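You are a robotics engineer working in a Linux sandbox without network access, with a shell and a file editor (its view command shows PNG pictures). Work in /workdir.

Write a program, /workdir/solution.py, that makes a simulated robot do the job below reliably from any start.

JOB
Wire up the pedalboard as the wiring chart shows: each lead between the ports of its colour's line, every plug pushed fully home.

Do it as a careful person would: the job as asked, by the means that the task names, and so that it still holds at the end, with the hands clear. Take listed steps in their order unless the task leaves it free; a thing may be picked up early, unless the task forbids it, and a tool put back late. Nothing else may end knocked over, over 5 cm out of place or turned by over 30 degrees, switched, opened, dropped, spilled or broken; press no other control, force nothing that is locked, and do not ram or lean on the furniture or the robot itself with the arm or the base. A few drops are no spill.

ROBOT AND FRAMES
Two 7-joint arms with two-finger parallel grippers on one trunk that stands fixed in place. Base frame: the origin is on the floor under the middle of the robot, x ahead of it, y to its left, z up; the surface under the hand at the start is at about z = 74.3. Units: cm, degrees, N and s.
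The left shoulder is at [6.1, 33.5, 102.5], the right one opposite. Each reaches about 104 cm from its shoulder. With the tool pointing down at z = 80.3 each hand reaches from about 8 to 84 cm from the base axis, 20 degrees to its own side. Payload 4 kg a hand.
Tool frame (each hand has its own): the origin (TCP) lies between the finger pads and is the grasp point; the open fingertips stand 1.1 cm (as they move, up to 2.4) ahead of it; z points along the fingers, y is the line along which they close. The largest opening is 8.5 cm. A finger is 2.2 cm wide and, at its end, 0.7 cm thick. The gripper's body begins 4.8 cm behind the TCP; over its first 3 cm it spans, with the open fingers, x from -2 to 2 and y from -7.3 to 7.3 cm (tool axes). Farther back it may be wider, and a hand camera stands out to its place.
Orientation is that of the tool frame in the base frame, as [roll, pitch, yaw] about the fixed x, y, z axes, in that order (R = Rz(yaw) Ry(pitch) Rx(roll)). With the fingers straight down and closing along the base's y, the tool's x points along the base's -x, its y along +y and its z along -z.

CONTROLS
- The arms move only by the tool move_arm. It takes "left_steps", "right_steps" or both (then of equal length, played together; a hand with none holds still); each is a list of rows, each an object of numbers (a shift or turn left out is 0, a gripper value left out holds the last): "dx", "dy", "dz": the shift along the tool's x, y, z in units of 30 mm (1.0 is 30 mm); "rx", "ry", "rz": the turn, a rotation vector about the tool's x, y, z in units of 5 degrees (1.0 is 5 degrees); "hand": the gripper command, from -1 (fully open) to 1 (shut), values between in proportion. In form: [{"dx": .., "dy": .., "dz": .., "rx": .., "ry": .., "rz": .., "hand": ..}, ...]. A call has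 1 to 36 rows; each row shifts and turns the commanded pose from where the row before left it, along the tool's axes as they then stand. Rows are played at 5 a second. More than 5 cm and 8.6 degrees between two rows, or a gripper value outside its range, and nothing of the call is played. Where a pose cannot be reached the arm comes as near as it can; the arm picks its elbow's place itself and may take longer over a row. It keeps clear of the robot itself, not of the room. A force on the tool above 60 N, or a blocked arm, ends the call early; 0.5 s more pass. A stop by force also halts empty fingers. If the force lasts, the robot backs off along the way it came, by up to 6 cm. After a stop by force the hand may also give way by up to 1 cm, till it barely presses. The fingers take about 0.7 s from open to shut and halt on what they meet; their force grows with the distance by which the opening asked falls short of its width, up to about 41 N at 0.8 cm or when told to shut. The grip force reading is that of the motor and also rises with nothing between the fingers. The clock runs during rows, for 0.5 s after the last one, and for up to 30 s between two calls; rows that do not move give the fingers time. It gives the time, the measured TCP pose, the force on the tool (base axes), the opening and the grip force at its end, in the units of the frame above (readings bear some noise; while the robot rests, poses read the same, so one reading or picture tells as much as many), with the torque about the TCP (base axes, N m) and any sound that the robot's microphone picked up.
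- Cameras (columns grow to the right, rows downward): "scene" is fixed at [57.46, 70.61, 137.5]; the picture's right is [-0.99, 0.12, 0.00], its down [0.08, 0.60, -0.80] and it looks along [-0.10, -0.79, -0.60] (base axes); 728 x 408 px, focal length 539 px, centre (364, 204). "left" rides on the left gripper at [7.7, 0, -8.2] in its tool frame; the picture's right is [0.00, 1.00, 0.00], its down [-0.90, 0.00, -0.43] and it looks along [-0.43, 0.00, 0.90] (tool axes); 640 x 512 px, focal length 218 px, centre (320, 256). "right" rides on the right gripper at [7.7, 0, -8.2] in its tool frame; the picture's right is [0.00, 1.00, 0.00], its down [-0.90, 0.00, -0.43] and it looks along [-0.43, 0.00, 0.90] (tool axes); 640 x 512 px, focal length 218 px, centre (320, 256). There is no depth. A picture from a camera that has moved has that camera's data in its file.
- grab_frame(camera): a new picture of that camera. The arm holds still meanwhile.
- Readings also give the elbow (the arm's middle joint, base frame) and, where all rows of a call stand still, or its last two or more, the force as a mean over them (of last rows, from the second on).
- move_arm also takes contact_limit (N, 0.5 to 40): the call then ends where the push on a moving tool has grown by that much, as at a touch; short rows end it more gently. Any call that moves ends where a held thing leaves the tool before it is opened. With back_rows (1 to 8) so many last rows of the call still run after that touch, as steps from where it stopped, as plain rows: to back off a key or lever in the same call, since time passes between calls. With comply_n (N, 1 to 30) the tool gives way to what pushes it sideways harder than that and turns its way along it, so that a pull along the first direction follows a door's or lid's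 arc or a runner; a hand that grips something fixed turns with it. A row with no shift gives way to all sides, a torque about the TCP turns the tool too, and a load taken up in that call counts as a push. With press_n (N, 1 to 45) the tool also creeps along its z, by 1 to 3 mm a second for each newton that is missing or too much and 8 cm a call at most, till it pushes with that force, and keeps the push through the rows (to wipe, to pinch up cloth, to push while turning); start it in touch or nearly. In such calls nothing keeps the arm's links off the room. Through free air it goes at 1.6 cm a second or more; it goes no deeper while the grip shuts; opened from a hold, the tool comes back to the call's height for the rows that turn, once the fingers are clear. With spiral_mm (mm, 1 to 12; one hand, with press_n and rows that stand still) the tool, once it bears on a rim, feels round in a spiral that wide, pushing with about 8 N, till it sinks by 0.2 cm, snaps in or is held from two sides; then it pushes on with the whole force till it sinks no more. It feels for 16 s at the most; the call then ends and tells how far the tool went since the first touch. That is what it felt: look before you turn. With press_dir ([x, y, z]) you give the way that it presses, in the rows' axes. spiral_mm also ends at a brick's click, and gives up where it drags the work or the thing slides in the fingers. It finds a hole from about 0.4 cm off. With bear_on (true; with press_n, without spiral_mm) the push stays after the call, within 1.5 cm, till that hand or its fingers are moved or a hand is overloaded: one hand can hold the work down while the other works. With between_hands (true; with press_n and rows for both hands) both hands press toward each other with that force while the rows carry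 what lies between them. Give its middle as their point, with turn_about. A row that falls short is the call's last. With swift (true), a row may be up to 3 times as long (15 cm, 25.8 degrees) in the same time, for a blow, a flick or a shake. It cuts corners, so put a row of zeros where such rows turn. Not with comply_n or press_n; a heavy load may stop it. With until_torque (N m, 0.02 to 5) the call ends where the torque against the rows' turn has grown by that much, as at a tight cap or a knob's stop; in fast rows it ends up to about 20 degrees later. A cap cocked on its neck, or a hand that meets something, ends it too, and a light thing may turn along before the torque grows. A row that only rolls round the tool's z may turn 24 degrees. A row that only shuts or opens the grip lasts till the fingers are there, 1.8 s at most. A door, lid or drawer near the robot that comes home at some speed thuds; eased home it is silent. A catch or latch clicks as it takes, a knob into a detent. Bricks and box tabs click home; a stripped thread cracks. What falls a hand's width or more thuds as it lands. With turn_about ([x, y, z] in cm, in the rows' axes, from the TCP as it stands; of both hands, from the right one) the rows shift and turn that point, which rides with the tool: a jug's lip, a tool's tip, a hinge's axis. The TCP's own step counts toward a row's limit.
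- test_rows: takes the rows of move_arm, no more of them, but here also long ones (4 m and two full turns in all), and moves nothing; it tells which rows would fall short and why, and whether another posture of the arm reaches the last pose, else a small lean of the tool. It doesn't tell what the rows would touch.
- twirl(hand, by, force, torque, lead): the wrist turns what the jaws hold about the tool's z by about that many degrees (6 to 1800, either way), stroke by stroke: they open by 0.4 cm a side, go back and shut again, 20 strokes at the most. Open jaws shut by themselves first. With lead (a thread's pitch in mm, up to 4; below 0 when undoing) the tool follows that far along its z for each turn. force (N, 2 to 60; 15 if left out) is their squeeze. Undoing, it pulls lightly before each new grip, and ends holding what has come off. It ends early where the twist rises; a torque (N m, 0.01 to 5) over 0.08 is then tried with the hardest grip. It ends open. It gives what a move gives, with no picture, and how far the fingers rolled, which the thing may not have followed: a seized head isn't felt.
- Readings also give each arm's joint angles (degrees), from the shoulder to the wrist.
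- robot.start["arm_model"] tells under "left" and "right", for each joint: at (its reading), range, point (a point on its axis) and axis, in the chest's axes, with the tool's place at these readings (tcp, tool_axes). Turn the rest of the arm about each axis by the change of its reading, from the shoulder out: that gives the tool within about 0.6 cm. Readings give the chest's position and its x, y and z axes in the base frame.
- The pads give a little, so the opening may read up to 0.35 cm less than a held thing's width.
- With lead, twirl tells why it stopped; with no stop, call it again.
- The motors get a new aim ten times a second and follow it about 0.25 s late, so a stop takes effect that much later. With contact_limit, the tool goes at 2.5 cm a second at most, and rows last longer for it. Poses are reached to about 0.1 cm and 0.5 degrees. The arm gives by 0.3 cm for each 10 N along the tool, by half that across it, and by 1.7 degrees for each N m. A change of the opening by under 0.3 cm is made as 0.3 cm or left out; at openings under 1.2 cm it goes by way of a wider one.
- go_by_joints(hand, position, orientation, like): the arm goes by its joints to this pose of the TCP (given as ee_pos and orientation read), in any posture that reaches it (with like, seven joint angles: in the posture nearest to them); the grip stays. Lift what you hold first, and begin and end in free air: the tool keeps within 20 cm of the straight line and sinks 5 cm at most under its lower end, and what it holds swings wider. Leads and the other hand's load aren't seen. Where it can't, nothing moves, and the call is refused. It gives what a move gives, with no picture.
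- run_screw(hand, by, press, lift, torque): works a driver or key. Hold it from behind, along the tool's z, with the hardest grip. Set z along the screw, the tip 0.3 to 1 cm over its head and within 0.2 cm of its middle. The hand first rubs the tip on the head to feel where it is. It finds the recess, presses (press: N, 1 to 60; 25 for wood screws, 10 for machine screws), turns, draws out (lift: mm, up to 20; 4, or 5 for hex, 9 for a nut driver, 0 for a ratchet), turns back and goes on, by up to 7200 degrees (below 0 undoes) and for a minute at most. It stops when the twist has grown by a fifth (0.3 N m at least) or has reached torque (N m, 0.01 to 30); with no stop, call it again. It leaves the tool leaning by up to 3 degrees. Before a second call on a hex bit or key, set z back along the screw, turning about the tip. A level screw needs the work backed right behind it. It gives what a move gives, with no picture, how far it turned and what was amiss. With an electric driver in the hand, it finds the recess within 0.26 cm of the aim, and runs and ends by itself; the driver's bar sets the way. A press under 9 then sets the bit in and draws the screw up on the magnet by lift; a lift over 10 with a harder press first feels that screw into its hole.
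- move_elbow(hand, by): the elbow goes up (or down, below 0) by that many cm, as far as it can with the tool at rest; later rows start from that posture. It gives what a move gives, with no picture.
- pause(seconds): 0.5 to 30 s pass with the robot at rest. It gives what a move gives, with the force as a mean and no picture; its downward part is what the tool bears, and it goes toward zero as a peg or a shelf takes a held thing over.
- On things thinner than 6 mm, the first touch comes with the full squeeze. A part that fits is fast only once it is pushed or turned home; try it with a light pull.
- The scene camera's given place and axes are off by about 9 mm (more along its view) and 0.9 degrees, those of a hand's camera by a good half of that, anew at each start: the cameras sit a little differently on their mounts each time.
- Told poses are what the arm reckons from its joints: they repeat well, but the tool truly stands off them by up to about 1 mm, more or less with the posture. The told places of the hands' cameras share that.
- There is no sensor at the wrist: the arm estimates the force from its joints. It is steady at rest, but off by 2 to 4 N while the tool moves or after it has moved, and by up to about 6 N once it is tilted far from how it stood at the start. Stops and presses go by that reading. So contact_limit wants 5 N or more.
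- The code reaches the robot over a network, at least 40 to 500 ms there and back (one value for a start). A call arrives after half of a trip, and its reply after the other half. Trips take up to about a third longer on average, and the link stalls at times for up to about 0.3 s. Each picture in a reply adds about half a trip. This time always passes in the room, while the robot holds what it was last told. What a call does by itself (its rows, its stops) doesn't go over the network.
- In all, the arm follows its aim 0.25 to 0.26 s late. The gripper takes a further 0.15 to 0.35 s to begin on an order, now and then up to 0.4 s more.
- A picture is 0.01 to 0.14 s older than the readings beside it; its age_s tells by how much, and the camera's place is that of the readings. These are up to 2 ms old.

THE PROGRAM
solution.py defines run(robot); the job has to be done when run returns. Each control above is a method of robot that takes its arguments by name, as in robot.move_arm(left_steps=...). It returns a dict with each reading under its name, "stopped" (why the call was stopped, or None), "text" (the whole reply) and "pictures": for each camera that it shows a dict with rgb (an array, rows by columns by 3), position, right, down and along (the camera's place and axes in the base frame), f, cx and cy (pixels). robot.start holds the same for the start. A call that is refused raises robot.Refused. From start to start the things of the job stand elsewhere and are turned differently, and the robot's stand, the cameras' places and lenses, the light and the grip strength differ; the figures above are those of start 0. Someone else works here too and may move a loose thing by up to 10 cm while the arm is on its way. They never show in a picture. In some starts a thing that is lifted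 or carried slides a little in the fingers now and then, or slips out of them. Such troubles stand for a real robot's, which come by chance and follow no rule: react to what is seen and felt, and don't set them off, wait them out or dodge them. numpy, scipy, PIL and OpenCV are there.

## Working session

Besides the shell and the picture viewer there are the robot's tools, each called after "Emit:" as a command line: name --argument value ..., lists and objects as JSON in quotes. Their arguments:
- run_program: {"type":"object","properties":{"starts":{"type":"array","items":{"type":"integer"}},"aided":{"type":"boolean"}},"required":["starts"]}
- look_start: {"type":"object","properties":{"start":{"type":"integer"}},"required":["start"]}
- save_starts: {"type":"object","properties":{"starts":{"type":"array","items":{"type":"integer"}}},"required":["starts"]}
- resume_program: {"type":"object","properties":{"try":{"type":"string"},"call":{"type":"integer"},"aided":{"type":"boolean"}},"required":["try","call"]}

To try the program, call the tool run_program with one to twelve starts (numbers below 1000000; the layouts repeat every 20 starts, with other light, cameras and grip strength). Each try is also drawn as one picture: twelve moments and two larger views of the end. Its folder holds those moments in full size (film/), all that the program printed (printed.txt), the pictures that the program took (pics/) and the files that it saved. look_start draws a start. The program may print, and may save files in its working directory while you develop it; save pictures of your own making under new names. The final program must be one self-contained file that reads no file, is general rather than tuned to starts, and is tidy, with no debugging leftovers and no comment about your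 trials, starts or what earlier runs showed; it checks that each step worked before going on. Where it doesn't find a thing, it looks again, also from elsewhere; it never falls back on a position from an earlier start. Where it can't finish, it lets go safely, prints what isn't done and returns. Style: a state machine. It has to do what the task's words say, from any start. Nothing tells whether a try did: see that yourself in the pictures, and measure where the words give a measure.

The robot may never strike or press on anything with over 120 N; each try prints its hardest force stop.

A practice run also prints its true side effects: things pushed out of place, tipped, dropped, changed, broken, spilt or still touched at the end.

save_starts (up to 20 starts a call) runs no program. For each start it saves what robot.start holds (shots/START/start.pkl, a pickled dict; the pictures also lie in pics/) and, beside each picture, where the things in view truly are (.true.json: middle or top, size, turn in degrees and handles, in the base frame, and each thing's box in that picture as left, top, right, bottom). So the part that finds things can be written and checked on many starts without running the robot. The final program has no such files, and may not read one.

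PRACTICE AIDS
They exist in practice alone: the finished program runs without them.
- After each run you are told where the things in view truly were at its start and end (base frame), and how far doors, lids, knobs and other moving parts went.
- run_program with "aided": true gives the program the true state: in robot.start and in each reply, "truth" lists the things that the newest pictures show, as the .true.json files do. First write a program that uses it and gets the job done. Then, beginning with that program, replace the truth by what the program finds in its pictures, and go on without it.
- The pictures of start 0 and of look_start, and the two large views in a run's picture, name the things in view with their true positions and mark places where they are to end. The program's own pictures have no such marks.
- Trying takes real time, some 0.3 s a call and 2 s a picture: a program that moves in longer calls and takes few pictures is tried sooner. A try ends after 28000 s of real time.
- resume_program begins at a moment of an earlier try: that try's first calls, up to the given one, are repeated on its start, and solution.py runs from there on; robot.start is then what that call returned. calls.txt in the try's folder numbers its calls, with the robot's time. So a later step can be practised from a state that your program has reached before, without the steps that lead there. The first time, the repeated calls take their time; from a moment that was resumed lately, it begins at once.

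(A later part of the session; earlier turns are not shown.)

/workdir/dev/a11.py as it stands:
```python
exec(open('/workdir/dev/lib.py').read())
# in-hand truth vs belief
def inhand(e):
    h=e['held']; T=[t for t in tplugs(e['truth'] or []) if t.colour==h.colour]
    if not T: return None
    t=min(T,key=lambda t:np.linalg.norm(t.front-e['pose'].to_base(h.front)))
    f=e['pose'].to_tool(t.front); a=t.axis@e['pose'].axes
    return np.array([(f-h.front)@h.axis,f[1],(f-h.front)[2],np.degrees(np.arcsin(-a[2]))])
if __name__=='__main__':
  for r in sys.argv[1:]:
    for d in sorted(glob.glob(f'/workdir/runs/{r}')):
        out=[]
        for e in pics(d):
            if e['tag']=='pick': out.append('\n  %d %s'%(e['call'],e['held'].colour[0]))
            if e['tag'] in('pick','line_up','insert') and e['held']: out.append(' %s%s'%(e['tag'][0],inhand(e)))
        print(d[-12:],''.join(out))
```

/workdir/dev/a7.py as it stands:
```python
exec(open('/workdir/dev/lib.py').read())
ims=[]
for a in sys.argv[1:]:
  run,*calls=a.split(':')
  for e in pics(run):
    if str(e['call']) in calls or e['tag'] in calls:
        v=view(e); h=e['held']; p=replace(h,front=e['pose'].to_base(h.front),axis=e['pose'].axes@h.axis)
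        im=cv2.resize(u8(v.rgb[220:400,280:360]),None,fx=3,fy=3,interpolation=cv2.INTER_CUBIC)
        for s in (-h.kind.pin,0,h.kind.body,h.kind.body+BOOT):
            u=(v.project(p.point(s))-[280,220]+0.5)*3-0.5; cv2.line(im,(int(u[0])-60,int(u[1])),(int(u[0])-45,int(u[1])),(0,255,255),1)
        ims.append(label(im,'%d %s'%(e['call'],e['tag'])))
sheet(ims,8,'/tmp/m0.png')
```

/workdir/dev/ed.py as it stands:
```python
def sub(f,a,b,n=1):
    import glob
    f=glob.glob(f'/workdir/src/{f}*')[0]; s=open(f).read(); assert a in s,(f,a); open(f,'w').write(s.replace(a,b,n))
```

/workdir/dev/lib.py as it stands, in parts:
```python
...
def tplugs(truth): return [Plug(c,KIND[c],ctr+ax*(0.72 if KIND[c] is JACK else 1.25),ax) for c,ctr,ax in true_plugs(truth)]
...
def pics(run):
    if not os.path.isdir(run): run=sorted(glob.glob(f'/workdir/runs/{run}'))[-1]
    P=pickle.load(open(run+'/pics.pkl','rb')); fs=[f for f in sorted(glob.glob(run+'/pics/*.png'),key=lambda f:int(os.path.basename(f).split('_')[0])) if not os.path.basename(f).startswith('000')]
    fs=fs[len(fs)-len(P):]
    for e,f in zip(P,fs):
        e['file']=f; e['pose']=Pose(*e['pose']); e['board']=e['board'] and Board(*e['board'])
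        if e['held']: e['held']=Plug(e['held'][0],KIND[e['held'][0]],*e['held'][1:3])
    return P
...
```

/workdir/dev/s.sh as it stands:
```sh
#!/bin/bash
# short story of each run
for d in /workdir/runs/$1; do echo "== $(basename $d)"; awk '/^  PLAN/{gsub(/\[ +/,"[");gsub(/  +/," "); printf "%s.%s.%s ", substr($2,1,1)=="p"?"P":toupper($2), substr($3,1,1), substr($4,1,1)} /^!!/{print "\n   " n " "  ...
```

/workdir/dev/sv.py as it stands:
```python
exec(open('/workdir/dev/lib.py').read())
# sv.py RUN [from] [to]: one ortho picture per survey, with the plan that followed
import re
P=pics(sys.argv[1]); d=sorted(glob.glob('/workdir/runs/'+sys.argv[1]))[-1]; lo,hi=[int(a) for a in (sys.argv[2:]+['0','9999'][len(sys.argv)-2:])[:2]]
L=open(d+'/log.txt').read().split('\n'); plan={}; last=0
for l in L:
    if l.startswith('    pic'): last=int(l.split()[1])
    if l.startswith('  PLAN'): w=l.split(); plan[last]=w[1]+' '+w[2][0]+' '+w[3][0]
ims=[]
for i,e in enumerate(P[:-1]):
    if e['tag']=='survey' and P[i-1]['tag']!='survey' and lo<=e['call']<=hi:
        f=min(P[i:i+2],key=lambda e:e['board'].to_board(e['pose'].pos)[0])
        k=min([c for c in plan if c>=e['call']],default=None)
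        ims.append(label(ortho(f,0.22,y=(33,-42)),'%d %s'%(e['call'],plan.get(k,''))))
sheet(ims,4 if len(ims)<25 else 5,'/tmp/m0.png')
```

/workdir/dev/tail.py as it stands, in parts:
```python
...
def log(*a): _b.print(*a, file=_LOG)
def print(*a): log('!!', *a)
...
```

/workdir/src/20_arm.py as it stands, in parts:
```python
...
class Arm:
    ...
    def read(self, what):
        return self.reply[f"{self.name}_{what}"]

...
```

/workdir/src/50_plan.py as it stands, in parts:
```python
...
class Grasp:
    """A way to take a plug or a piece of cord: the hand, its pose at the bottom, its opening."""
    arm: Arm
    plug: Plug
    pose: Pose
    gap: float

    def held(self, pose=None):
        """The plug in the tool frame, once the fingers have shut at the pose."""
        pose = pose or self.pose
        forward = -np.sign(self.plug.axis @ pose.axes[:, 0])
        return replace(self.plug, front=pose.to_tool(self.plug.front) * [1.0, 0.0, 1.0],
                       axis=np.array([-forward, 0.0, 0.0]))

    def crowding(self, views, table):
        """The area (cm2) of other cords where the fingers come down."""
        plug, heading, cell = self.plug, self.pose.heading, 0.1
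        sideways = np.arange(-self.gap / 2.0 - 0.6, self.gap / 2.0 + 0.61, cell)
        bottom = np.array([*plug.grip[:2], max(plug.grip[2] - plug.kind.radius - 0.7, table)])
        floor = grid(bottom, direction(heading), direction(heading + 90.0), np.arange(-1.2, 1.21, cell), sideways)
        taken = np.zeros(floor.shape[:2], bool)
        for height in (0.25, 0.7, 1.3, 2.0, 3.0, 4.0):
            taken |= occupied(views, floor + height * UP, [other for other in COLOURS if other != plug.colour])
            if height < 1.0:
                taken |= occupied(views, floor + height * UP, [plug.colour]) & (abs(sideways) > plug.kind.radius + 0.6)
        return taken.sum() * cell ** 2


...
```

View /tmp/m0.png

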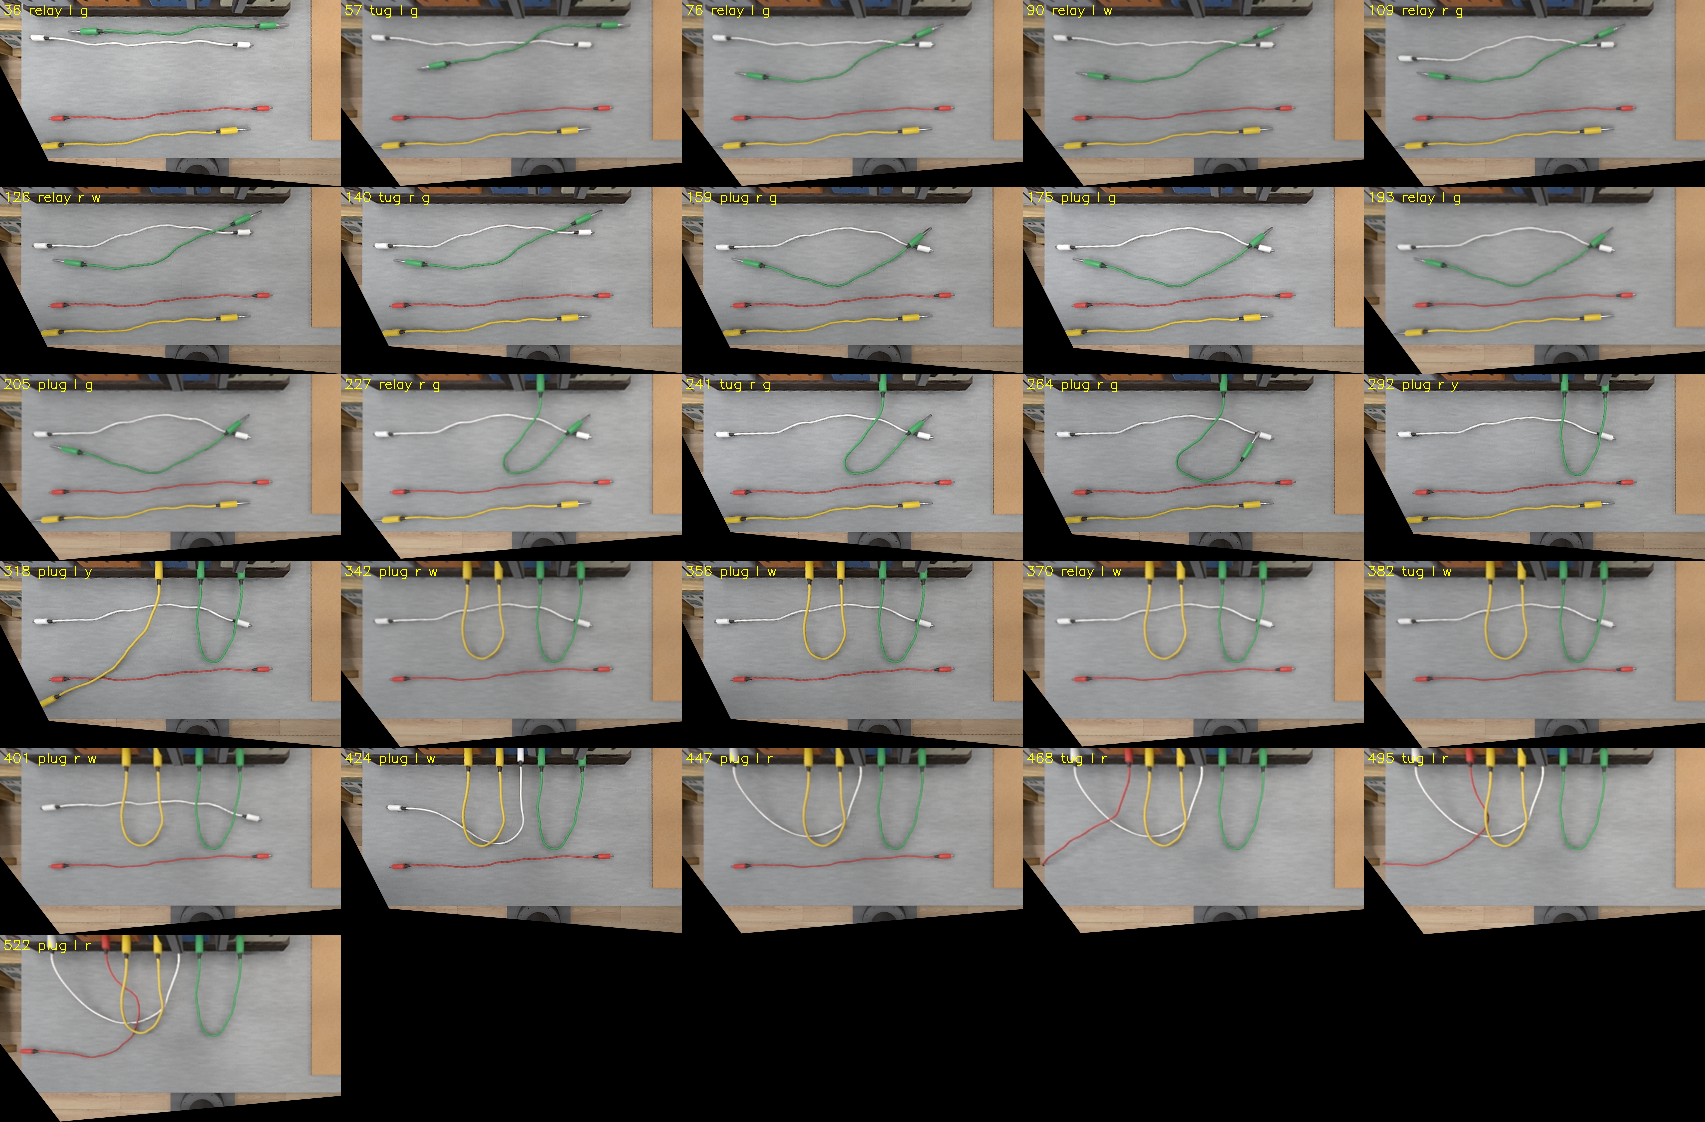

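```bash
cd /workdir && cat > dev/c.sh <<'E'
#!/bin/bash
# c.sh RUN FROM TO : calls
awk -v a=$2 -v b=$3 '/^    [0-9]+ /{n=$1} /^    pic/{n=$2} n>=a&&n<=b&&!/^STATE|^    pic/' /workdir/runs/$1/log.txt | tr -s ' ' | sed 's/stopped in row \([0-9]*\) .*hand): /STOP\1 /; s/the force on the tool changed.*//' | cut -c1-${4:-170}
E
chmod +x dev/c.sh; dev/c.sh 016_start9 112 115; dev/c.sh 016_start10 64 67;  dev/c.sh 016_start3 61 64; echo; dev/c.sh 016_start6 81 84; dev/c.sh 016_start6 117 120; dev/c.sh 016_start6 131 134; echo; dev/c.sh 016_start1 120 126;  dev/c.sh 016_start8 115 121; dev/c.sh 016_start3 215 221; dev/c.sh 016_start6 282 288
```

```text
 aimed plug left y[-21.13 17.97 -3.76] h64 p2 s1.00 heading 64 roll 0 gap 1.9 -> FUZZ OUT None
 113 l 3 t225 [-21.4 17.48 4.91] h64 l0 r0 F [-0.8 -0.6 0.4] gap 1.88 
 114 l 11 {'cont': 6.0} t228 [-21.5 17.47 -1.49] h64 l-0 r0 F [-1.5 -0.6 0. ] gap 1.88 
 115 l 13 {'cont': 5.0} t230 [-21.49 17.45 -1.77] h64 l-0 r0 F [-0.7 -1.6 0.6] gap 1.88 STOP6 
!! pick: the fingers met something 0.34 cm too high
 aimed tug left g[-16.31 0.61 -4.22] h94 p0 s0.93 heading 94 roll 0 gap 1.2 -> ECHO OUT (array([-10.31, -2.38, -2.11]), 94)
 65 l 3 t118 [-16.38 0.59 4.92] h94 l-0 r0 F [-0.7 0.7 -0.2] gap 1.28 
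 66 l 11 {'cont': 6.0} t121 [-16.35 0.66 -1.49] h94 l-0 r0 F [-0.7 -0.4 0.1] gap 1.28 
 67 l 13 {'cont': 5.0} t123 [-16.36 0.64 -1.77] h94 l-0 r0 F [-1. -0.4 0.9] gap 1.28 STOP8 
!! pick: the fingers met something 0.34 cm too high
 aimed tug left g[-7.98 -8.12 -4.07] h-64 p0 s0.93 heading 116 roll 0 gap 1.2 -> AMP INPUT (array([-14.97, -5.11, -2.11]), 116)
 62 l 3 t129 [-7.96 -8.09 4.83] h116 l0 r0 F [-0.4 2.1 -0.4] gap 1.2 
 63 l 11 {'cont': 6.0} t132 [-7.92 -8.05 -1.6 ] h116 l0 r0 F [-0.2 2. -1.7] gap 1.2 
 64 l 13 {'cont': 5.0} t135 [-7.86 -8.08 -1.77] h116 l0 r0 F [-0.7 2.6 -0.7] gap 1.2 STOP7 
!! pick: the fingers met something 0.34 cm too high

 81 l 7 t130 [ -2.36 -12.37 12.85] h113 l-0 r-0 F [ 0.4 -1.2 0.1] gap 2.37 
 aimed relay left g[ -4.36 -19.91 -3.84] h-68 p-4 s0.97 heading 112 roll -16 gap 1.9 -> AMP INPUT (array([-12.5 , -19.5 , -2.11]), 113)
 83 l 5 t132 [ -6.93 -20.29 4.96] h112 l-0 r-16 F [-0.7 -0.4 -0.3] gap 1.89 
 84 l 11 {'cont': 6.0} t136 [ -5.29 -19.68 -0.7 ] h113 l-0 r-16 F [-0.5 0.1 -0.3] gap 1.89 STOP11 
!! pick: the fingers met something 1.05 cm too high
 aimed relay right g[ -4.3 -19.99 -3.87] h-67 p-1 s0.98 heading -67 roll 16 gap 1.9 -> AMP INPUT (array([-12.5 , -19.5 , -2.11]), -66)
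 118 r 6 t199 [ -6.98 -20.44 5.04] h-67 l-0 r16 F [-1. 0.9 -1.2] gap 1.89 
 119 r 11 {'cont': 6.0} t202 [ -5.17 -19.81 -0.92] h-68 l-0 r16 F [ 0.2 -0.5 2.7] gap 1.85 
 120 r 13 {'cont': 5.0} t204 [ -4.93 -19.79 -1.05] h-68 l-0 r16 F [0.3 0.3 1.4] gap 1.85 STOP6 
!! pick: the fingers met something 0.70 cm too high
 131 r 7 t225 [ -2.29 -24.49 14. ] h-88 l-0 r0 F [-0.5 0.8 0.3] gap 2.55 
 aimed relay right w[ -6.95 -20.34 -3.89] h-89 p0 s0.99 heading -89 roll 0 gap 2.2 -> ECHO DC (array([ -9.5 , -22.5 , -2.11]), -89)
 133 r 4 t226 [ -6.95 -20.11 5.1 ] h-89 l-0 r0 F [-0.7 -0.3 -0.1] gap 2.15 
 134 r 11 {'cont': 6.0} t230 [ -6.87 -20. -1.03] h-89 l-0 r0 F [0. 0. 0.7] gap 2.15 STOP11 
!! pick: the fingers met something 1.08 cm too high

 120 r 1 t233 [-6.11 -2.91 1.63] h0 l-0 r-0 F [ 1.8 0.4 -0.3] gap 1.36 
 121 r 14 {'cont': 8.0} t237 [-4.3 -2.98 1.69] h0 l-0 r-0 F [-1. -2.2 0.6] gap 1.36 
 122 r 23 {'cont': 24.0} t241 [-2.78 -3. 1.63] h0 l-1 r-1 F [ 2.2 -1. 0.3] gap 1.36 STOP20 
 123 r 1 t242 [-2.78 -3. 1.63] h0 l-1 r-1 F [ 2.7 -0.5 0.2] gap 1.36 
 124 r 3 {'pres': 15.0, 'spir': 4.0} t252 [-2.32 -2.99 1.74] h0 l-2 r-2 F [ 2.9 1.8 -0.4] gap 1.36 snap STOP3 it sank and bears again, or is held from two sides; the comm
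 125 r 1 t253 [-2.32 -2.99 1.74] h0 l-2 r-2 F [ 3.7 1.9 -0.6] gap 1.36 
 126 r 1 t255 [-2.36 -2.95 1.7 ] h0 l-2 r-2 F [ 0.9 1.4 -0.3] gap 2.08 
 115 l 1 t226 [ -5.98 -10.72 1.68] h0 l0 r-8 F [-0.3 1.7 -2.4] gap 1.32 
 116 l 14 {'cont': 8.0} t229 [ -4.26 -10.76 1.68] h0 l-0 r-8 F [-4. 0. -0.4] gap 1.32 
 117 l 23 {'cont': 24.0} t234 [ -2.92 -10.79 1.61] h-0 l-1 r-8 F [ 4.1 -1.4 -2.4] gap 1.29 STOP19 
 118 l 1 t235 [ -2.92 -10.79 1.61] h-0 l-0 r-8 F [ 4.3 -1.3 -2. ] gap 1.29 
 119 l 3 {'pres': 15.0, 'spir': 4.0} t249 [ -2.24 -10.95 1.74] h0 l-2 r-3 F [-0.8 0.8 -0.3] gap 1.29 snap STOP3 it sank and bears again, or is held from two sides; the co
 120 l 1 t250 [ -2.24 -10.95 1.74] h0 l-2 r-3 F [-0.9 1.6 -0.1] gap 1.29 
 121 l 1 t251 [ -2.23 -10.95 1.75] h0 l-2 r-3 F [-0.1 1.4 -0.4] gap 1.96 
 SIGHT -0.09999999999999876
 216 r 1 t508 [-6.04 -2.89 1.69] h0 l-0 r-0 F [ 1.8 -1.4 0.2] gap 1.36 
 217 r 14 {'cont': 8.0} t511 [-5.11 -2.92 1.77] h0 l-0 r-0 F [ 0.4 -0.3 1. ] gap 1.36 STOP10 
 218 r 1 t512 [-5.16 -2.94 1.69] h0 l-0 r-0 F [0.2 0.6 1.6] gap 1.36 
 219 r 3 {'pres': 15.0, 'spir': 4.0} t516 [-3.41 -3.04 1.86] h0 l-1 r-0 F [ 0.2 -1.1 2.3] gap 1.36 STOP3 it sank and bears again, or is held from two sides; the commanded
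 220 r 20 {'cont': 28.0} t522 [-2.26 -3. 1.72] h0 l-1 r-1 F [1.4 0. 2.6] gap 1.36 snap STOP20 
 221 r 1 t523 [-2.26 -3. 1.71] h0 l-0 r-1 F [1.7 0.1 2.6] gap 1.36 
 SIGHT -0.0399999999999987
 283 r 1 t498 [ -5.91 -18.77 1.79] h0 l0 r0 F [ 1.6 0.2 -0.6] gap 1.37 
 284 r 14 {'cont': 8.0} t500 [ -5.31 -18.7 1.75] h0 l-0 r0 F [ 0.3 0.4 -0.9] gap 1.37 STOP9 
 285 r 1 t501 [ -5.34 -18.75 1.77] h0 l0 r0 F [ 0.5 0.3 -1.2] gap 1.37 
 286 r 3 {'pres': 15.0, 'spir': 4.0} t512 [ -3.15 -18.82 1.7 ] h0 l-6 r1 F [-1.8 0.8 0.2] gap 1.37 STOP3 it sank and bears again, or is held from two sides; the commanded
 287 r 18 {'cont': 28.0} t516 [ -2.27 -18.76 1.59] h0 l-0 r-0 F [-0.6 0.7 -0.8] gap 1.37 snap STOP18 
 288 r 1 t517 [ -2.27 -18.76 1.59] h0 l-0 r-0 F [-0.2 0.7 -0.2] gap 1.37 
```

Emit:
run_program --starts '[112,215,317,418,519,614]' --aided true

```text
start 112: the program ran to its end; ended at 522 s after 269 calls; force stops 0; side effects: none; picture: runs/017_start112/film.png
truly, at the start (base frame, cm): yellow patch lead middle [31.2, 2.4, 74.3]; yellow plug middle [29.8, 22.8, 74.6], turned 12.0 degrees; yellow plug middle [33.0, -17.9, 74.6], turned 25.0 degrees; green patch lead middle [41.7, -0.7, 74.3]; green plug middle [41.0, 19.7, 74.6], turned 13.0 degrees; green plug middle [42.7, -21.1, 74.6], turned 9.0 degrees; red power lead middle [36.5, 4.9, 74.3]; red plug middle [35.6, 27.2, 74.6], turned 75.0 degrees; red plug middle [37.8, -17.5, 74.6], turned 14.0 degrees; white power lead middle [44.6, 5.7, 74.3]; white plug middle [43.4, 28.0, 74.6], turned 17.0 degrees; white plug middle [46.2, -16.7, 74.6], turned 11.0 degrees; blue duster middle [48.4, -58.1, 76.4], its own corners [[52.3, -56.2, 74.4], [45.9, -48.4, 74.4], [54.6, -57.8, 76.7],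 [44.6, -69.9, 74.4]], 22% lying open
truly, at the end (base frame, cm): yellow patch lead middle [42.8, 4.9, 76.5]; yellow plug middle [54.1, 7.0, 78.5], turned -111.0 degrees; yellow plug middle [54.1, 1.0, 78.5], turned -48.0 degrees; green patch lead middle [42.6, -10.2, 76.6]; green plug middle [54.1, -7.0, 78.5], turned -93.0 degrees; green plug middle [54.1, -14.8, 78.5], turned -32.0 degrees; red power lead middle [42.8, 16.4, 76.4]; red plug middle [53.6, 25.7, 78.5], turned 90.0 degrees; red plug middle [53.6, 11.0, 78.5], turned 92.0 degrees; white power lead middle [43.4, 9.4, 76.1]; white plug middle [53.6, 21.3, 78.5], turned 93.0 degrees; white plug middle [53.6, -3.0, 78.5], turned 16.0 degrees; blue duster middle [48.4, -58.1, 76.4], its own corners [[52.3, -56.2, 74.4], [45.9, -48.4, 74.4], [54.6, -57.8, 76.7], [44.6, -69.9, 74.4]], 22% lying open; polish bottle middle [42.0, -78.4, 79.4], turned -90.0 degrees; cleaner bottle middle [33.5, -78.4, 79.4], turned -90.0 degrees; fret oil bottle middle [50.5, -78.4, 79.4], turned -90.0 degrees
seated 8 moves 11 setbacks 2 t 522.3

start 215: the program ran to its end; ended at 1393 s after 610 calls; force stops 0; side effects: none; picture: runs/017_start215/film.png
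truly, at the start (base frame, cm): yellow patch lead middle [35.0, -14.5, 74.4]; yellow plug middle [39.4, 5.5, 74.7], turned 80.0 degrees; yellow plug middle [31.1, -34.5, 74.6], turned -8.0 degrees; green patch lead middle [47.1, -4.0, 74.5]; green plug middle [46.7, 16.5, 74.6], turned -167.0 degrees; green plug middle [46.9, -24.4, 74.6], turned 2.0 degrees; red power lead middle [38.6, -6.2, 74.3]; red plug middle [38.5, 16.2, 74.6], turned 175.0 degrees; red plug middle [39.1, -28.6, 74.6], turned 10.0 degrees; white power lead middle [49.4, -14.1, 74.3]; white plug middle [44.0, 7.6, 74.6], turned 24.0 degrees; white plug middle [55.0, -35.8, 74.6], turned 23.0 degrees
truly, at the end (base frame, cm): yellow patch lead middle [48.6, -7.6, 77.0]; yellow plug middle [59.1, -3.0, 78.5], turned 131.0 degrees; yellow plug middle [59.1, -9.0, 78.5], turned -48.0 degrees; green patch lead middle [47.6, -20.3, 76.5]; green plug middle [59.1, -17.0, 78.5], turned 91.0 degrees; green plug middle [59.1, -24.8, 78.5], turned 35.0 degrees; red power lead middle [47.3, 8.5, 76.1]; red plug middle [58.6, 1.0, 78.5], turned 82.0 degrees; white power lead middle [48.9, -2.5, 76.1]; white plug middle [58.6, 11.3, 78.5], turned 90.0 degrees; white plug middle [58.6, -13.0, 78.5], turned 9.0 degrees; blue duster middle [53.3, -68.1, 76.4], its own corners [[57.3, -66.2, 74.4], [50.9, -58.4, 74.4], [59.6, -67.8, 76.7], [49.5, -79.9, 74.4]], 22% lying open; cleaner bottle middle [38.5, -88.4, 79.4], turned -90.0 degrees; polish bottle middle [47.0, -88.4, 79.4], turned -90.0 degrees; fret oil bottle middle [55.5, -88.4, 79.4], turned -90.0 degrees
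seated 8 moves 33 setbacks 18 t 1393.2

start 317: the program ran to its end; ended at 664 s after 266 calls; force stops 0; side effects: none; picture: runs/017_start317/film.png
truly, at the start (base frame, cm): yellow patch lead middle [42.6, -9.0, 74.3]; yellow plug middle [43.8, 11.4, 74.6], turned 5.0 degrees; yellow plug middle [41.8, -29.4, 74.6], turned 18.0 degrees; green patch lead middle [56.8, -8.1, 74.5]; green plug middle [57.0, 12.3, 74.6], turned 179.0 degrees; green plug middle [55.7, -28.4, 74.6], turned 14.0 degrees; red power lead middle [57.5, -10.6, 74.3]; red plug middle [65.4, 10.2, 74.6], turned 9.0 degrees; red plug middle [51.2, -32.0, 74.6], turned -18.0 degrees; white power lead middle [61.0, 0.0, 74.3]; white plug middle [62.0, 22.1, 74.6], turned 9.0 degrees; white plug middle [61.0, -22.2, 74.6], turned 9.0 degrees
truly, at the end (base frame, cm): yellow patch lead middle [57.8, -0.3, 76.4]; yellow plug middle [69.1, 2.0, 78.5], turned 118.0 degrees; yellow plug middle [69.1, -4.0, 78.5], turned 31.0 degrees; green patch lead middle [62.0, -9.8, 78.3]; green plug middle [69.1, -11.9, 78.5], turned 90.0 degrees; green plug middle [69.1, -19.7, 78.5], turned -85.0 degrees; red power lead middle [62.8, 7.0, 78.2]; red plug middle [68.6, 20.6, 78.5], turned -87.0 degrees; red plug middle [68.6, 6.0, 78.5], turned -91.0 degrees; white power lead middle [59.7, 1.9, 76.6]; white plug middle [68.6, 16.3, 78.5], turned -90.0 degrees; white plug middle [68.6, -8.0, 78.5], turned -142.0 degrees; blue duster middle [63.4, -63.1, 76.4], its own corners [[67.3, -61.2, 74.4], [60.9, -53.4, 74.4], [69.6, -62.8, 76.7], [59.6, -74.9, 74.4]], 22% lying open; polish bottle middle [57.0, -83.4, 79.4], turned -90.0 degrees
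seated 8 moves 10 setbacks 0 t 663.4

start 418: the program ran to its end; ended at 525 s after 244 calls; force stops 0; side effects: none; picture: runs/017_start418/film.png
truly, at the start (base frame, cm): yellow patch lead middle [28.0, -5.7, 74.3]; yellow plug middle [28.6, 14.7, 74.6], turned 6.0 degrees; yellow plug middle [27.6, -26.1, 74.6], turned 19.0 degrees; green patch lead middle [42.6, 1.3, 74.3]; green plug middle [41.7, 21.7, 74.6], turned 14.0 degrees; green plug middle [43.7, -19.0, 74.6], turned 10.0 degrees; red power lead middle [36.8, -2.7, 74.3]; red plug middle [33.8, 19.5, 74.6], turned 81.0 degrees; red plug middle [40.2, -24.8, 74.6], turned 19.0 degrees; white power lead middle [48.2, 1.6, 74.3]; white plug middle [47.7, 24.0, 74.6], turned 15.0 degrees; white plug middle [49.0, -20.8, 74.6], turned 9.0 degrees; wiring chart middle [81.4, 1.3, 91.1], turned -81.0 degrees
truly, at the end (base frame, cm): yellow patch lead middle [42.7, 4.7, 76.6]; yellow plug middle [54.1, 7.0, 78.5], turned -102.0 degrees; yellow plug middle [54.1, 1.0, 78.5], turned -89.0 degrees; green patch lead middle [42.6, -10.3, 76.6]; green plug middle [54.0, -7.0, 78.5], turned -145.0 degrees; green plug middle [54.1, -14.8, 78.5], turned -46.0 degrees; red power lead middle [42.8, 16.6, 76.5]; red plug middle [53.6, 25.7, 78.5], turned 90.0 degrees; red plug middle [53.6, 11.0, 78.5], turned 96.0 degrees; white power lead middle [43.4, 9.0, 76.1]; white plug middle [53.6, 21.3, 78.5], turned 92.0 degrees; white plug middle [53.6, -3.0, 78.5], turned -80.0 degrees; blue duster middle [48.4, -58.1, 76.4], its own corners [[52.3, -56.2, 74.4], [45.9, -48.4, 74.4], [54.6, -57.8, 76.7], [44.6, -69.9, 74.4]], 22% lying open; polish bottle middle [42.0, -78.4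, 79.4], turned -90.0 degrees; cleaner bottle middle [33.5, -78.4, 79.4], turned -90.0 degrees; fret oil bottle middle [50.5, -78.4, 79.4], turned -90.0 degrees
seated 8 moves 9 setbacks 0 t 524.6

start 519: the program ran to its end; ended at 464 s after 224 calls; force stops 0; side effects: none; picture: runs/017_start519/film.png
truly, at the start (base frame, cm): yellow patch lead middle [40.6, 5.6, 74.3]; yellow plug middle [41.2, 26.0, 74.6], turned 6.0 degrees; yellow plug middle [40.3, -14.8, 74.6], turned 19.0 degrees; green patch lead middle [53.6, 9.2, 74.3]; green plug middle [53.8, 29.6, 74.6], turned 11.0 degrees; green plug middle [53.5, -11.2, 74.6], turned 7.0 degrees; red power lead middle [47.2, 9.0, 74.3]; red plug middle [50.5, 31.1, 74.6], turned 64.0 degrees; red plug middle [44.1, -13.2, 74.6], turned 3.0 degrees; white power lead middle [57.6, 5.5, 74.3]; white plug middle [58.8, 27.8, 74.6], turned 11.0 degrees; white plug middle [56.7, -16.9, 74.6], turned 5.0 degrees
truly, at the end (base frame, cm): yellow patch lead middle [52.7, 9.7, 76.7]; yellow plug middle [64.1, 12.0, 78.5], turned 131.0 degrees; yellow plug middle [64.1, 6.0, 78.5], turned -89.0 degrees; green patch lead middle [52.6, -5.3, 76.7]; green plug middle [64.1, -2.0, 78.5], turned 90.0 degrees; green plug middle [64.1, -9.8, 78.5], turned 89.0 degrees; red power lead middle [52.5, 21.8, 76.3]; red plug middle [63.6, 30.7, 78.5], turned 91.0 degrees; red plug middle [63.6, 16.0, 78.5], turned 90.0 degrees; white power lead middle [53.5, 14.5, 76.1]; white plug middle [63.6, 26.3, 78.5], turned 90.0 degrees; white plug middle [63.6, 2.0, 78.5], turned 86.0 degrees; cleaner bottle middle [43.5, -73.4, 79.4], turned -90.0 degrees; blue duster middle [58.4, -53.1, 76.4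], its own corners [[62.3, -51.2, 74.4], [55.9, -43.4, 74.4], [64.6, -52.8, 76.7], [54.6, -64.9, 74.4]], 22% lying open; polish bottle middle [52.0, -73.4, 79.4], turned -90.0 degrees
seated 8 moves 8 setbacks 0 t 463.8

start 614: the program ran to its end; ended at 548 s after 243 calls; force stops 0; side effects: none; picture: runs/017_start614/film.png
truly, at the start (base frame, cm): yellow patch lead middle [26.0, -3.0, 74.3]; yellow plug middle [24.2, 17.3, 74.6], turned 13.0 degrees; yellow plug middle [28.1, -23.3, 74.6], turned 26.0 degrees; green patch lead middle [38.2, -2.7, 74.3]; green plug middle [38.7, 17.7, 74.6], turned 10.0 degrees; green plug middle [37.8, -23.1, 74.6], turned 6.0 degrees; red power lead middle [34.2, -1.9, 74.3]; red plug middle [35.3, 20.4, 74.6], turned 70.0 degrees; red plug middle [33.3, -24.3, 74.6], turned 8.0 degrees; white power lead middle [42.7, -6.2, 74.3]; white plug middle [42.0, 16.2, 74.6], turned 16.0 degrees; white plug middle [43.6, -28.5, 74.6], turned 10.0 degrees; wiring chart middle [73.8, -2.2, 91.1], turned -84.0 degrees
truly, at the end (base frame, cm): yellow patch lead middle [37.7, -0.3, 76.7]; yellow plug middle [49.0, 2.0, 78.5], turned 91.0 degrees; yellow plug middle [49.1, -4.0, 78.5], turned 89.0 degrees; green patch lead middle [37.6, -15.3, 76.6]; green plug middle [49.1, -12.0, 78.5], turned 92.0 degrees; green plug middle [49.1, -19.8, 78.5], turned 42.0 degrees; red power lead middle [37.6, 11.2, 76.7]; red plug middle [48.6, 20.7, 78.5], turned 91.0 degrees; red plug middle [48.6, 6.0, 78.5], turned -84.0 degrees; white power lead middle [38.4, 4.2, 76.2]; white plug middle [48.6, 16.3, 78.5], turned 90.0 degrees; white plug middle [48.6, -8.0, 78.5], turned 91.0 degrees; blue duster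 middle [43.3, -63.1, 76.4], its own corners [[47.3, -61.2, 74.4], [40.9, -53.4, 74.4], [49.6, -62.8, 76.7], [39.5, -74.9, 74.4]], 22% lying open; polish bottle middle [37.0, -83.4, 79.4], turned -90.0 degrees; cleaner bottle middle [28.5, -83.4, 79.4], turned -90.0 degrees
seated 8 moves 9 setbacks 0 t 547.5
```

```bash
cd /workdir && dev/s.sh '017*' | grep -v "^$"; python dev/sv.py 017_start215
```

```text
== 017_start112
P.r.g P.l.g P.r.y P.l.y RELAY.l.w 
   133 !! aim: the white lead cannot be taken as it lies
RELAY.r.w 
   147 !! aim: the white lead cannot be taken as it lies
TUG.r.w P.r.w P.l.w P.r.r P.l.r 
     SEATS {'-0.09, '-0.1, '-0.12, '-0.1, '-0.06, '-0.1, '-0.04, '-0.08}
== 017_start215
RELAY.r.w P.r.g P.l.g 
   82 !! aim: the green lead cannot be taken as it lies
P.r.g 
   96 !! aim: the green lead cannot be taken as it lies
RELAY.l.g 
   110 !! aim: the green lead cannot be taken as it lies
RELAY.r.g 
   124 !! aim: the green lead cannot be taken as it lies
TUG.r.g 
   141 !! pick: the fingers met something 0.29 cm too high
TUG.l.g 
   158 !! pick: the fingers met something 0.36 cm too high
TUG.l.g P.l.g P.r.y P.r.y 
   234 !! aim: the yellow lead cannot be taken as it lies
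P.l.y 
   248 !! aim: the yellow lead cannot be taken as it lies
RELAY.l.y 
   260 !! aim: the yellow lead cannot be taken as it lies
RELAY.r.y 
   274 !! aim: the yellow lead cannot be taken as it lies
TUG.r.y 
   290 !! pick: the fingers met something 0.31 cm too high
TUG.r.y 
   301 !! aim: the yellow lead cannot be taken as it lies
TUG.l.y 
   315 !! aim: the yellow lead cannot be taken as it lies
TUG.l.y P.r.w P.l.w TUG.l.y TUG.l.y P.l.y 
   431 !! aim: the yellow lead cannot be taken as it lies
P.r.y 
   445 !! aim: the yellow lead cannot be taken as it lies
RELAY.l.y 
   459 !! aim: the yellow lead cannot be taken as it lies
RELAY.r.y 
   473 !! aim: the yellow lead cannot be taken as it lies
TUG.l.y 
   487 !! aim: the yellow lead cannot be taken as it lies
TUG.r.y TUG.r.y P.l.y P.r.r P.l.r 
     SEATS {'-0.06, '-0.08, '-0.06, '-0.08, '-0.07, '-0.04, '-0.03, '-0.06}
== 017_start317
RELAY.l.r P.r.g P.r.g spiral(98) P.r.y P.l.y RELAY.r.w P.r.w P.l.w P.r.r P.l.r 
     SEATS {'-0.11, '-0.13, '-0.06, '-0.06, '-0.06, '-0.08, '-0.06, '-0.02}
== 017_start418
RELAY.r.w P.r.g P.l.g spiral(96) P.l.y P.l.y P.r.w P.l.w P.r.r P.l.r 
     SEATS {'0.04, '-0.06, '-0.02, '-0.04, '-0.0, '-0.04, '-0.01, '-0.02}
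== 017_start519
P.r.g spiral(53) P.l.g P.r.y P.l.y P.r.w P.l.w P.l.r P.l.r 
     SEATS {'-0.11, '-0.1, '-0.08, '-0.08, '-0.07, '-0.08, '-0.0, '-0.04}
== 017_start614
RELAY.r.w P.r.g P.l.g P.r.y P.r.y spiral(142) P.r.w P.l.w P.r.r P.l.r 
     SEATS {'-0.08, '-0.07, '0.02, '-0.06, '-0.07, '-0.06, '-0.01, '-0.0}
```

View /tmp/m0.png

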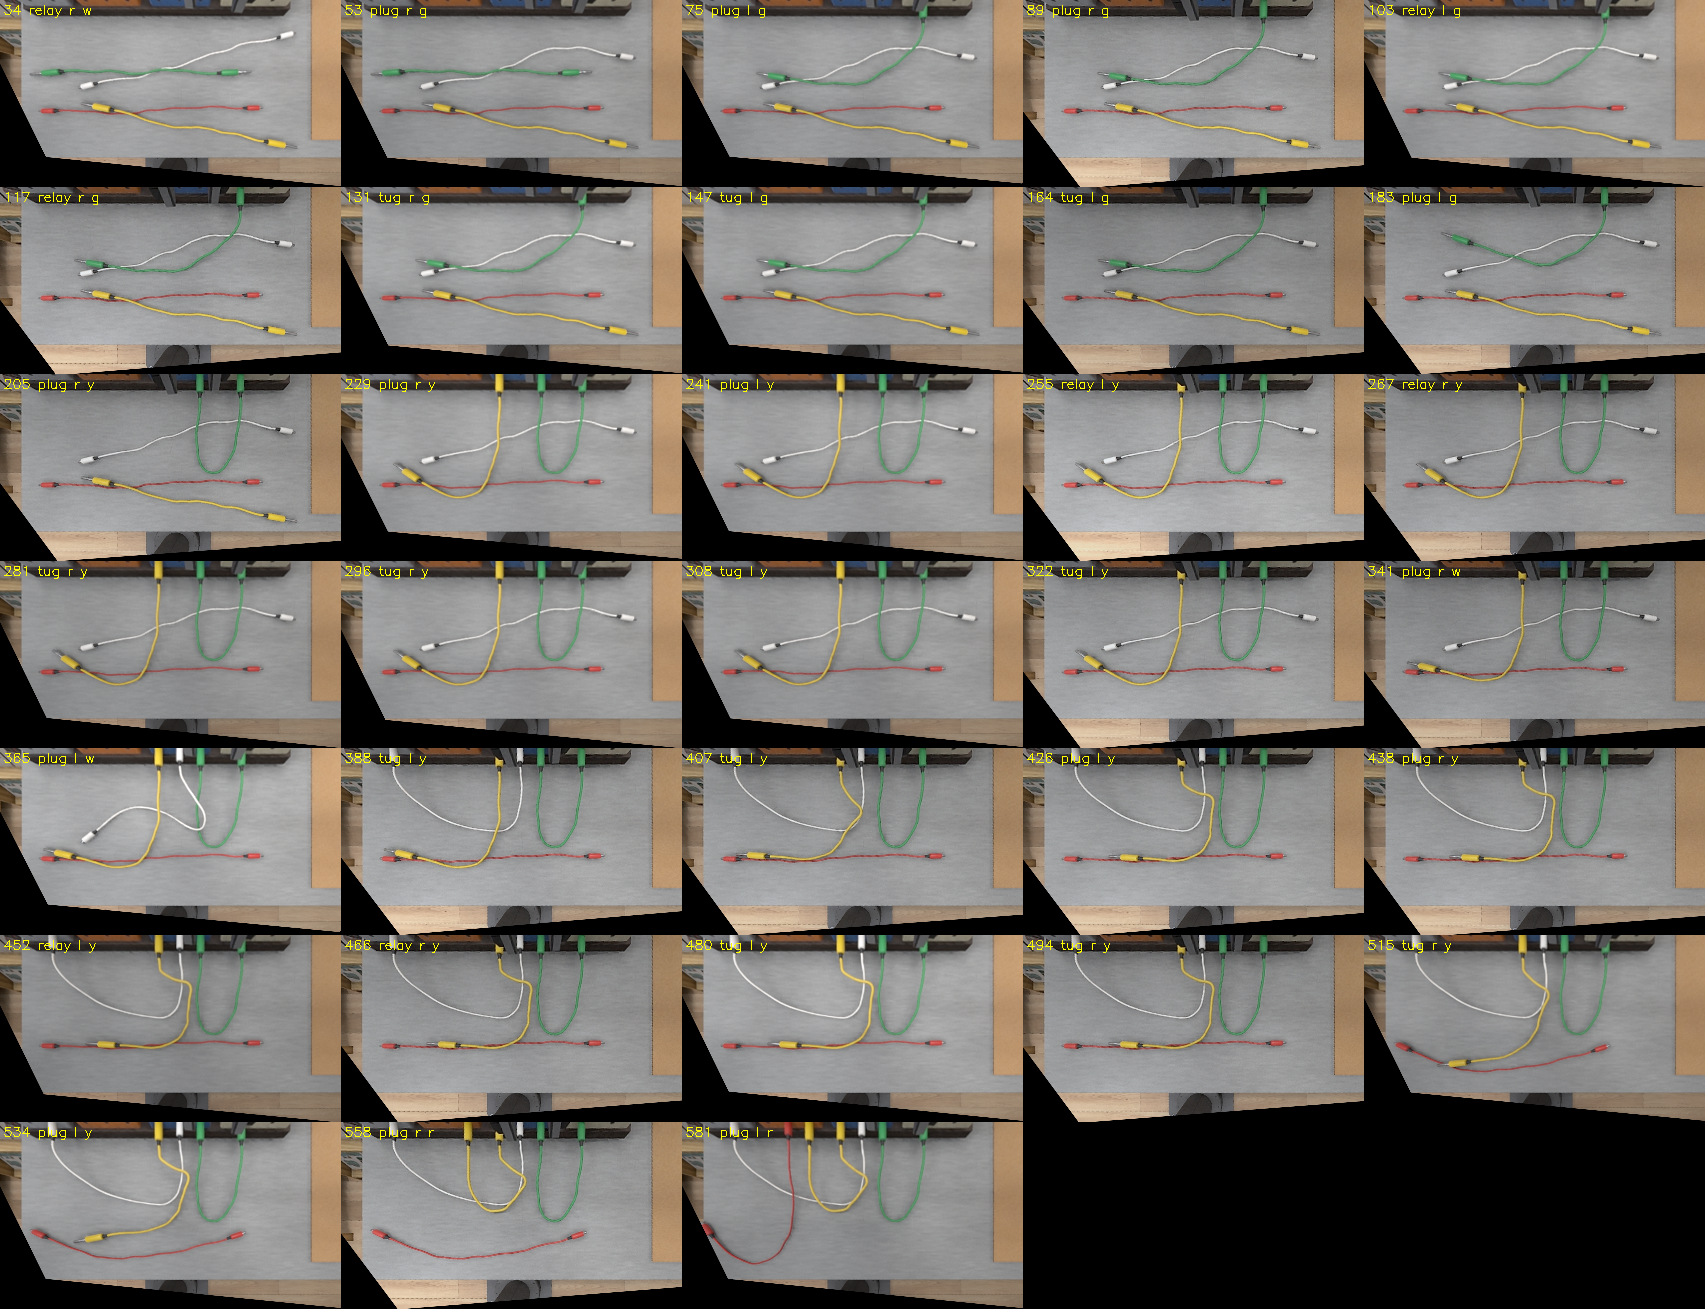

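```bash
cd /workdir && cat > dev/a18.py <<'E'
__name__='x'; exec(open('/workdir/dev/a11.py').read())
# slides in the hand, and plugs that moved between looks without being touched
for r in sys.argv[1:]:
  for d in sorted(glob.glob(f'/workdir/runs/{r}')):
    P=pics(d); first=None; prev=None; out=[]
    for e in P:
        if e['tag']=='pick' and e['held']: first=inhand(e)
        if e['tag']=='line_up' and e['held']:
            x=inhand(e)
            if x is not None and first is not None and (np.abs(x-first)>[0.22,9,0.22,4]).any(): out.append('slide %d %s %s'%(e['call'],first,x))
        T=tplugs(e['truth'] or [])
        if prev is not None and (prev[0],e['tag']) in (('survey','aim'),('aim','aim'),('survey','survey'),('calibrate','calibrate'),('calibrate','read_chart'),('read_chart','survey'),('find_board','calibrate')) and e['call']-prev[2]<8:
            for t in T:
                m=min([np.linalg.norm(t.middle-p.middle) for p in prev[1] if p.colour==t.colour],default=99)
                if 0.7<m<12 and sum(p.colour==t.colour for p in prev[1])==2: out.append('moved %d %s %.1f'%(e['call'],t.colour,m))
        prev=(e['tag'],T,e['call'])
    print(d[-12:],out)
E
python dev/a18.py '01[567]*'
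python - <<'E'
exec(open('/workdir/dev/ed.py').read())
sub('50','''    gap: float

    def held''','''    gap: float
    shallow: bool       # the fingertips stay off the table, above any cord that lies on it

    def held''')
sub('50','for height in (0.25, 0.7, 1.3, 2.0, 3.0, 4.0):','for height in (0.25, 0.7, 1.3, 2.0, 3.0, 4.0)[2 if over_cords else 0:]:')
sub('50','def crowding(self, views, table):','def crowding(self, views, table, over_cords):')
E
sed -n '/^def grasp_from_above/,/^def holding/p' src/50_plan.py
```

```text
/015_start16 ['slide 290 [ 0.03 -0.04 -0.09 -0.2 ] [-0.22  0.72  0.   -6.07]']
s/015_start2 []
s/015_start7 []
s/016_start1 []
/016_start10 ['slide 225 [ 0.   -0.    0.02 -0.1 ] [ -0.15   0.66   0.27 -11.07]']
s/016_start3 []
s/016_start6 []
s/016_start8 ['slide 235 [ 0.03 -0.   -0.03  0.  ] [-0.27  0.84 -0.06  1.37]']
s/016_start9 []
017_start112 []
017_start215 []
017_start317 []
017_start418 []
017_start519 []
017_start614 []
def grasp_from_above(arm, plug, gap, turn, roll):
    """`turn` is 0 with the camera over the cord and 180 with it over the pin.
    The fingers go as deep as the table under the plug lets them."""
    pose = Pose(plug.grip, arm.unwrap(heading_of(plug.axis) + turn), pitch_of(plug.axis) * (-1 if turn else 1), roll)
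    past = (plug.kind.radius - (gap / 2.0 + 0.7) * abs(np.sin(np.radians(roll)))) / np.cos(np.radians(roll))
    return Grasp(arm, plug, pose.shifted((past - FINGERTIP) * pose.axes[:, 2]), gap)


def holding_pose(held, front, axis, roll=0.0):
```

```bash
cd /workdir && dev/c.sh 016_start10 222 229; dev/c.sh 016_start8 232 238; python dev/a7.py 016_start10:222:225 016_start8:232:235 015_start16:287:290
```

```text
 222 r 2 {'cont': 9.0} t462 [-17.67 -28.24 1.52] h-92 l0 r0 F [ 0.9 0.3 -1.7] gap 1.16 
 223 r 36 {'cont': 9.0} t486 [-3.99 6.73 4.95] h0 l-0 r8 F [-0.2 0.8 -1. ] gap 1.16 
 224 r 3 {'cont': 9.0} t488 [-4. 6.77 1.65] h0 l-0 r8 F [-1. 2.1 -1.2] gap 1.16 
 SIGHT 1.3322676295501878e-15
 226 r 1 t489 [-3.09 6.75 1.74] h0 l-0 r8 F [-2.9 1.5 -1.3] gap 1.16 
 227 r 22 {'cont': 24.0} t494 [-1.61 6.76 1.8 ] h0 l-0 r8 F [-0.7 0.4 -1. ] gap 1.16 snap STOP21 
 228 r 1 t495 [-1.61 6.76 1.8 ] h0 l-0 r8 F [-0.9 0.4 -1.1] gap 1.16 
 229 r 1 t497 [-1.62 6.76 1.8 ] h0 l-0 r8 F [-0.6 0.5 -1.1] gap 1.89 
 232 r 2 {'cont': 9.0} t502 [-15.7 -23.52 1.44] h-88 l-0 r-0 F [-1. -0.1 0.7] gap 1.15 
 233 r 36 {'cont': 9.0} t526 [-3.87 6.98 3.42] h-0 l-0 r-0 F [-1.2 -0.1 1.3] gap 1.15 
 234 r 1 {'cont': 9.0} t527 [-3.91 6.99 1.89] h-0 l-0 r-0 F [-1.6 -0.7 1.3] gap 1.15 
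 SIGHT 0.02000000000000135
 236 r 1 t528 [-2.99 6.97 1.86] h-0 l-0 r-0 F [-1.3 -0.6 1.2] gap 1.15 
 237 r 22 {'cont': 24.0} t533 [-1.53 7.05 1.83] h0 l-0 r-1 F [-2.1 0.5 1.8] gap 1.15 snap STOP21 
 238 r 1 t534 [-1.53 7.05 1.83] h0 l-0 r-1 F [-1.7 0.4 1.8] gap 1.15 
```

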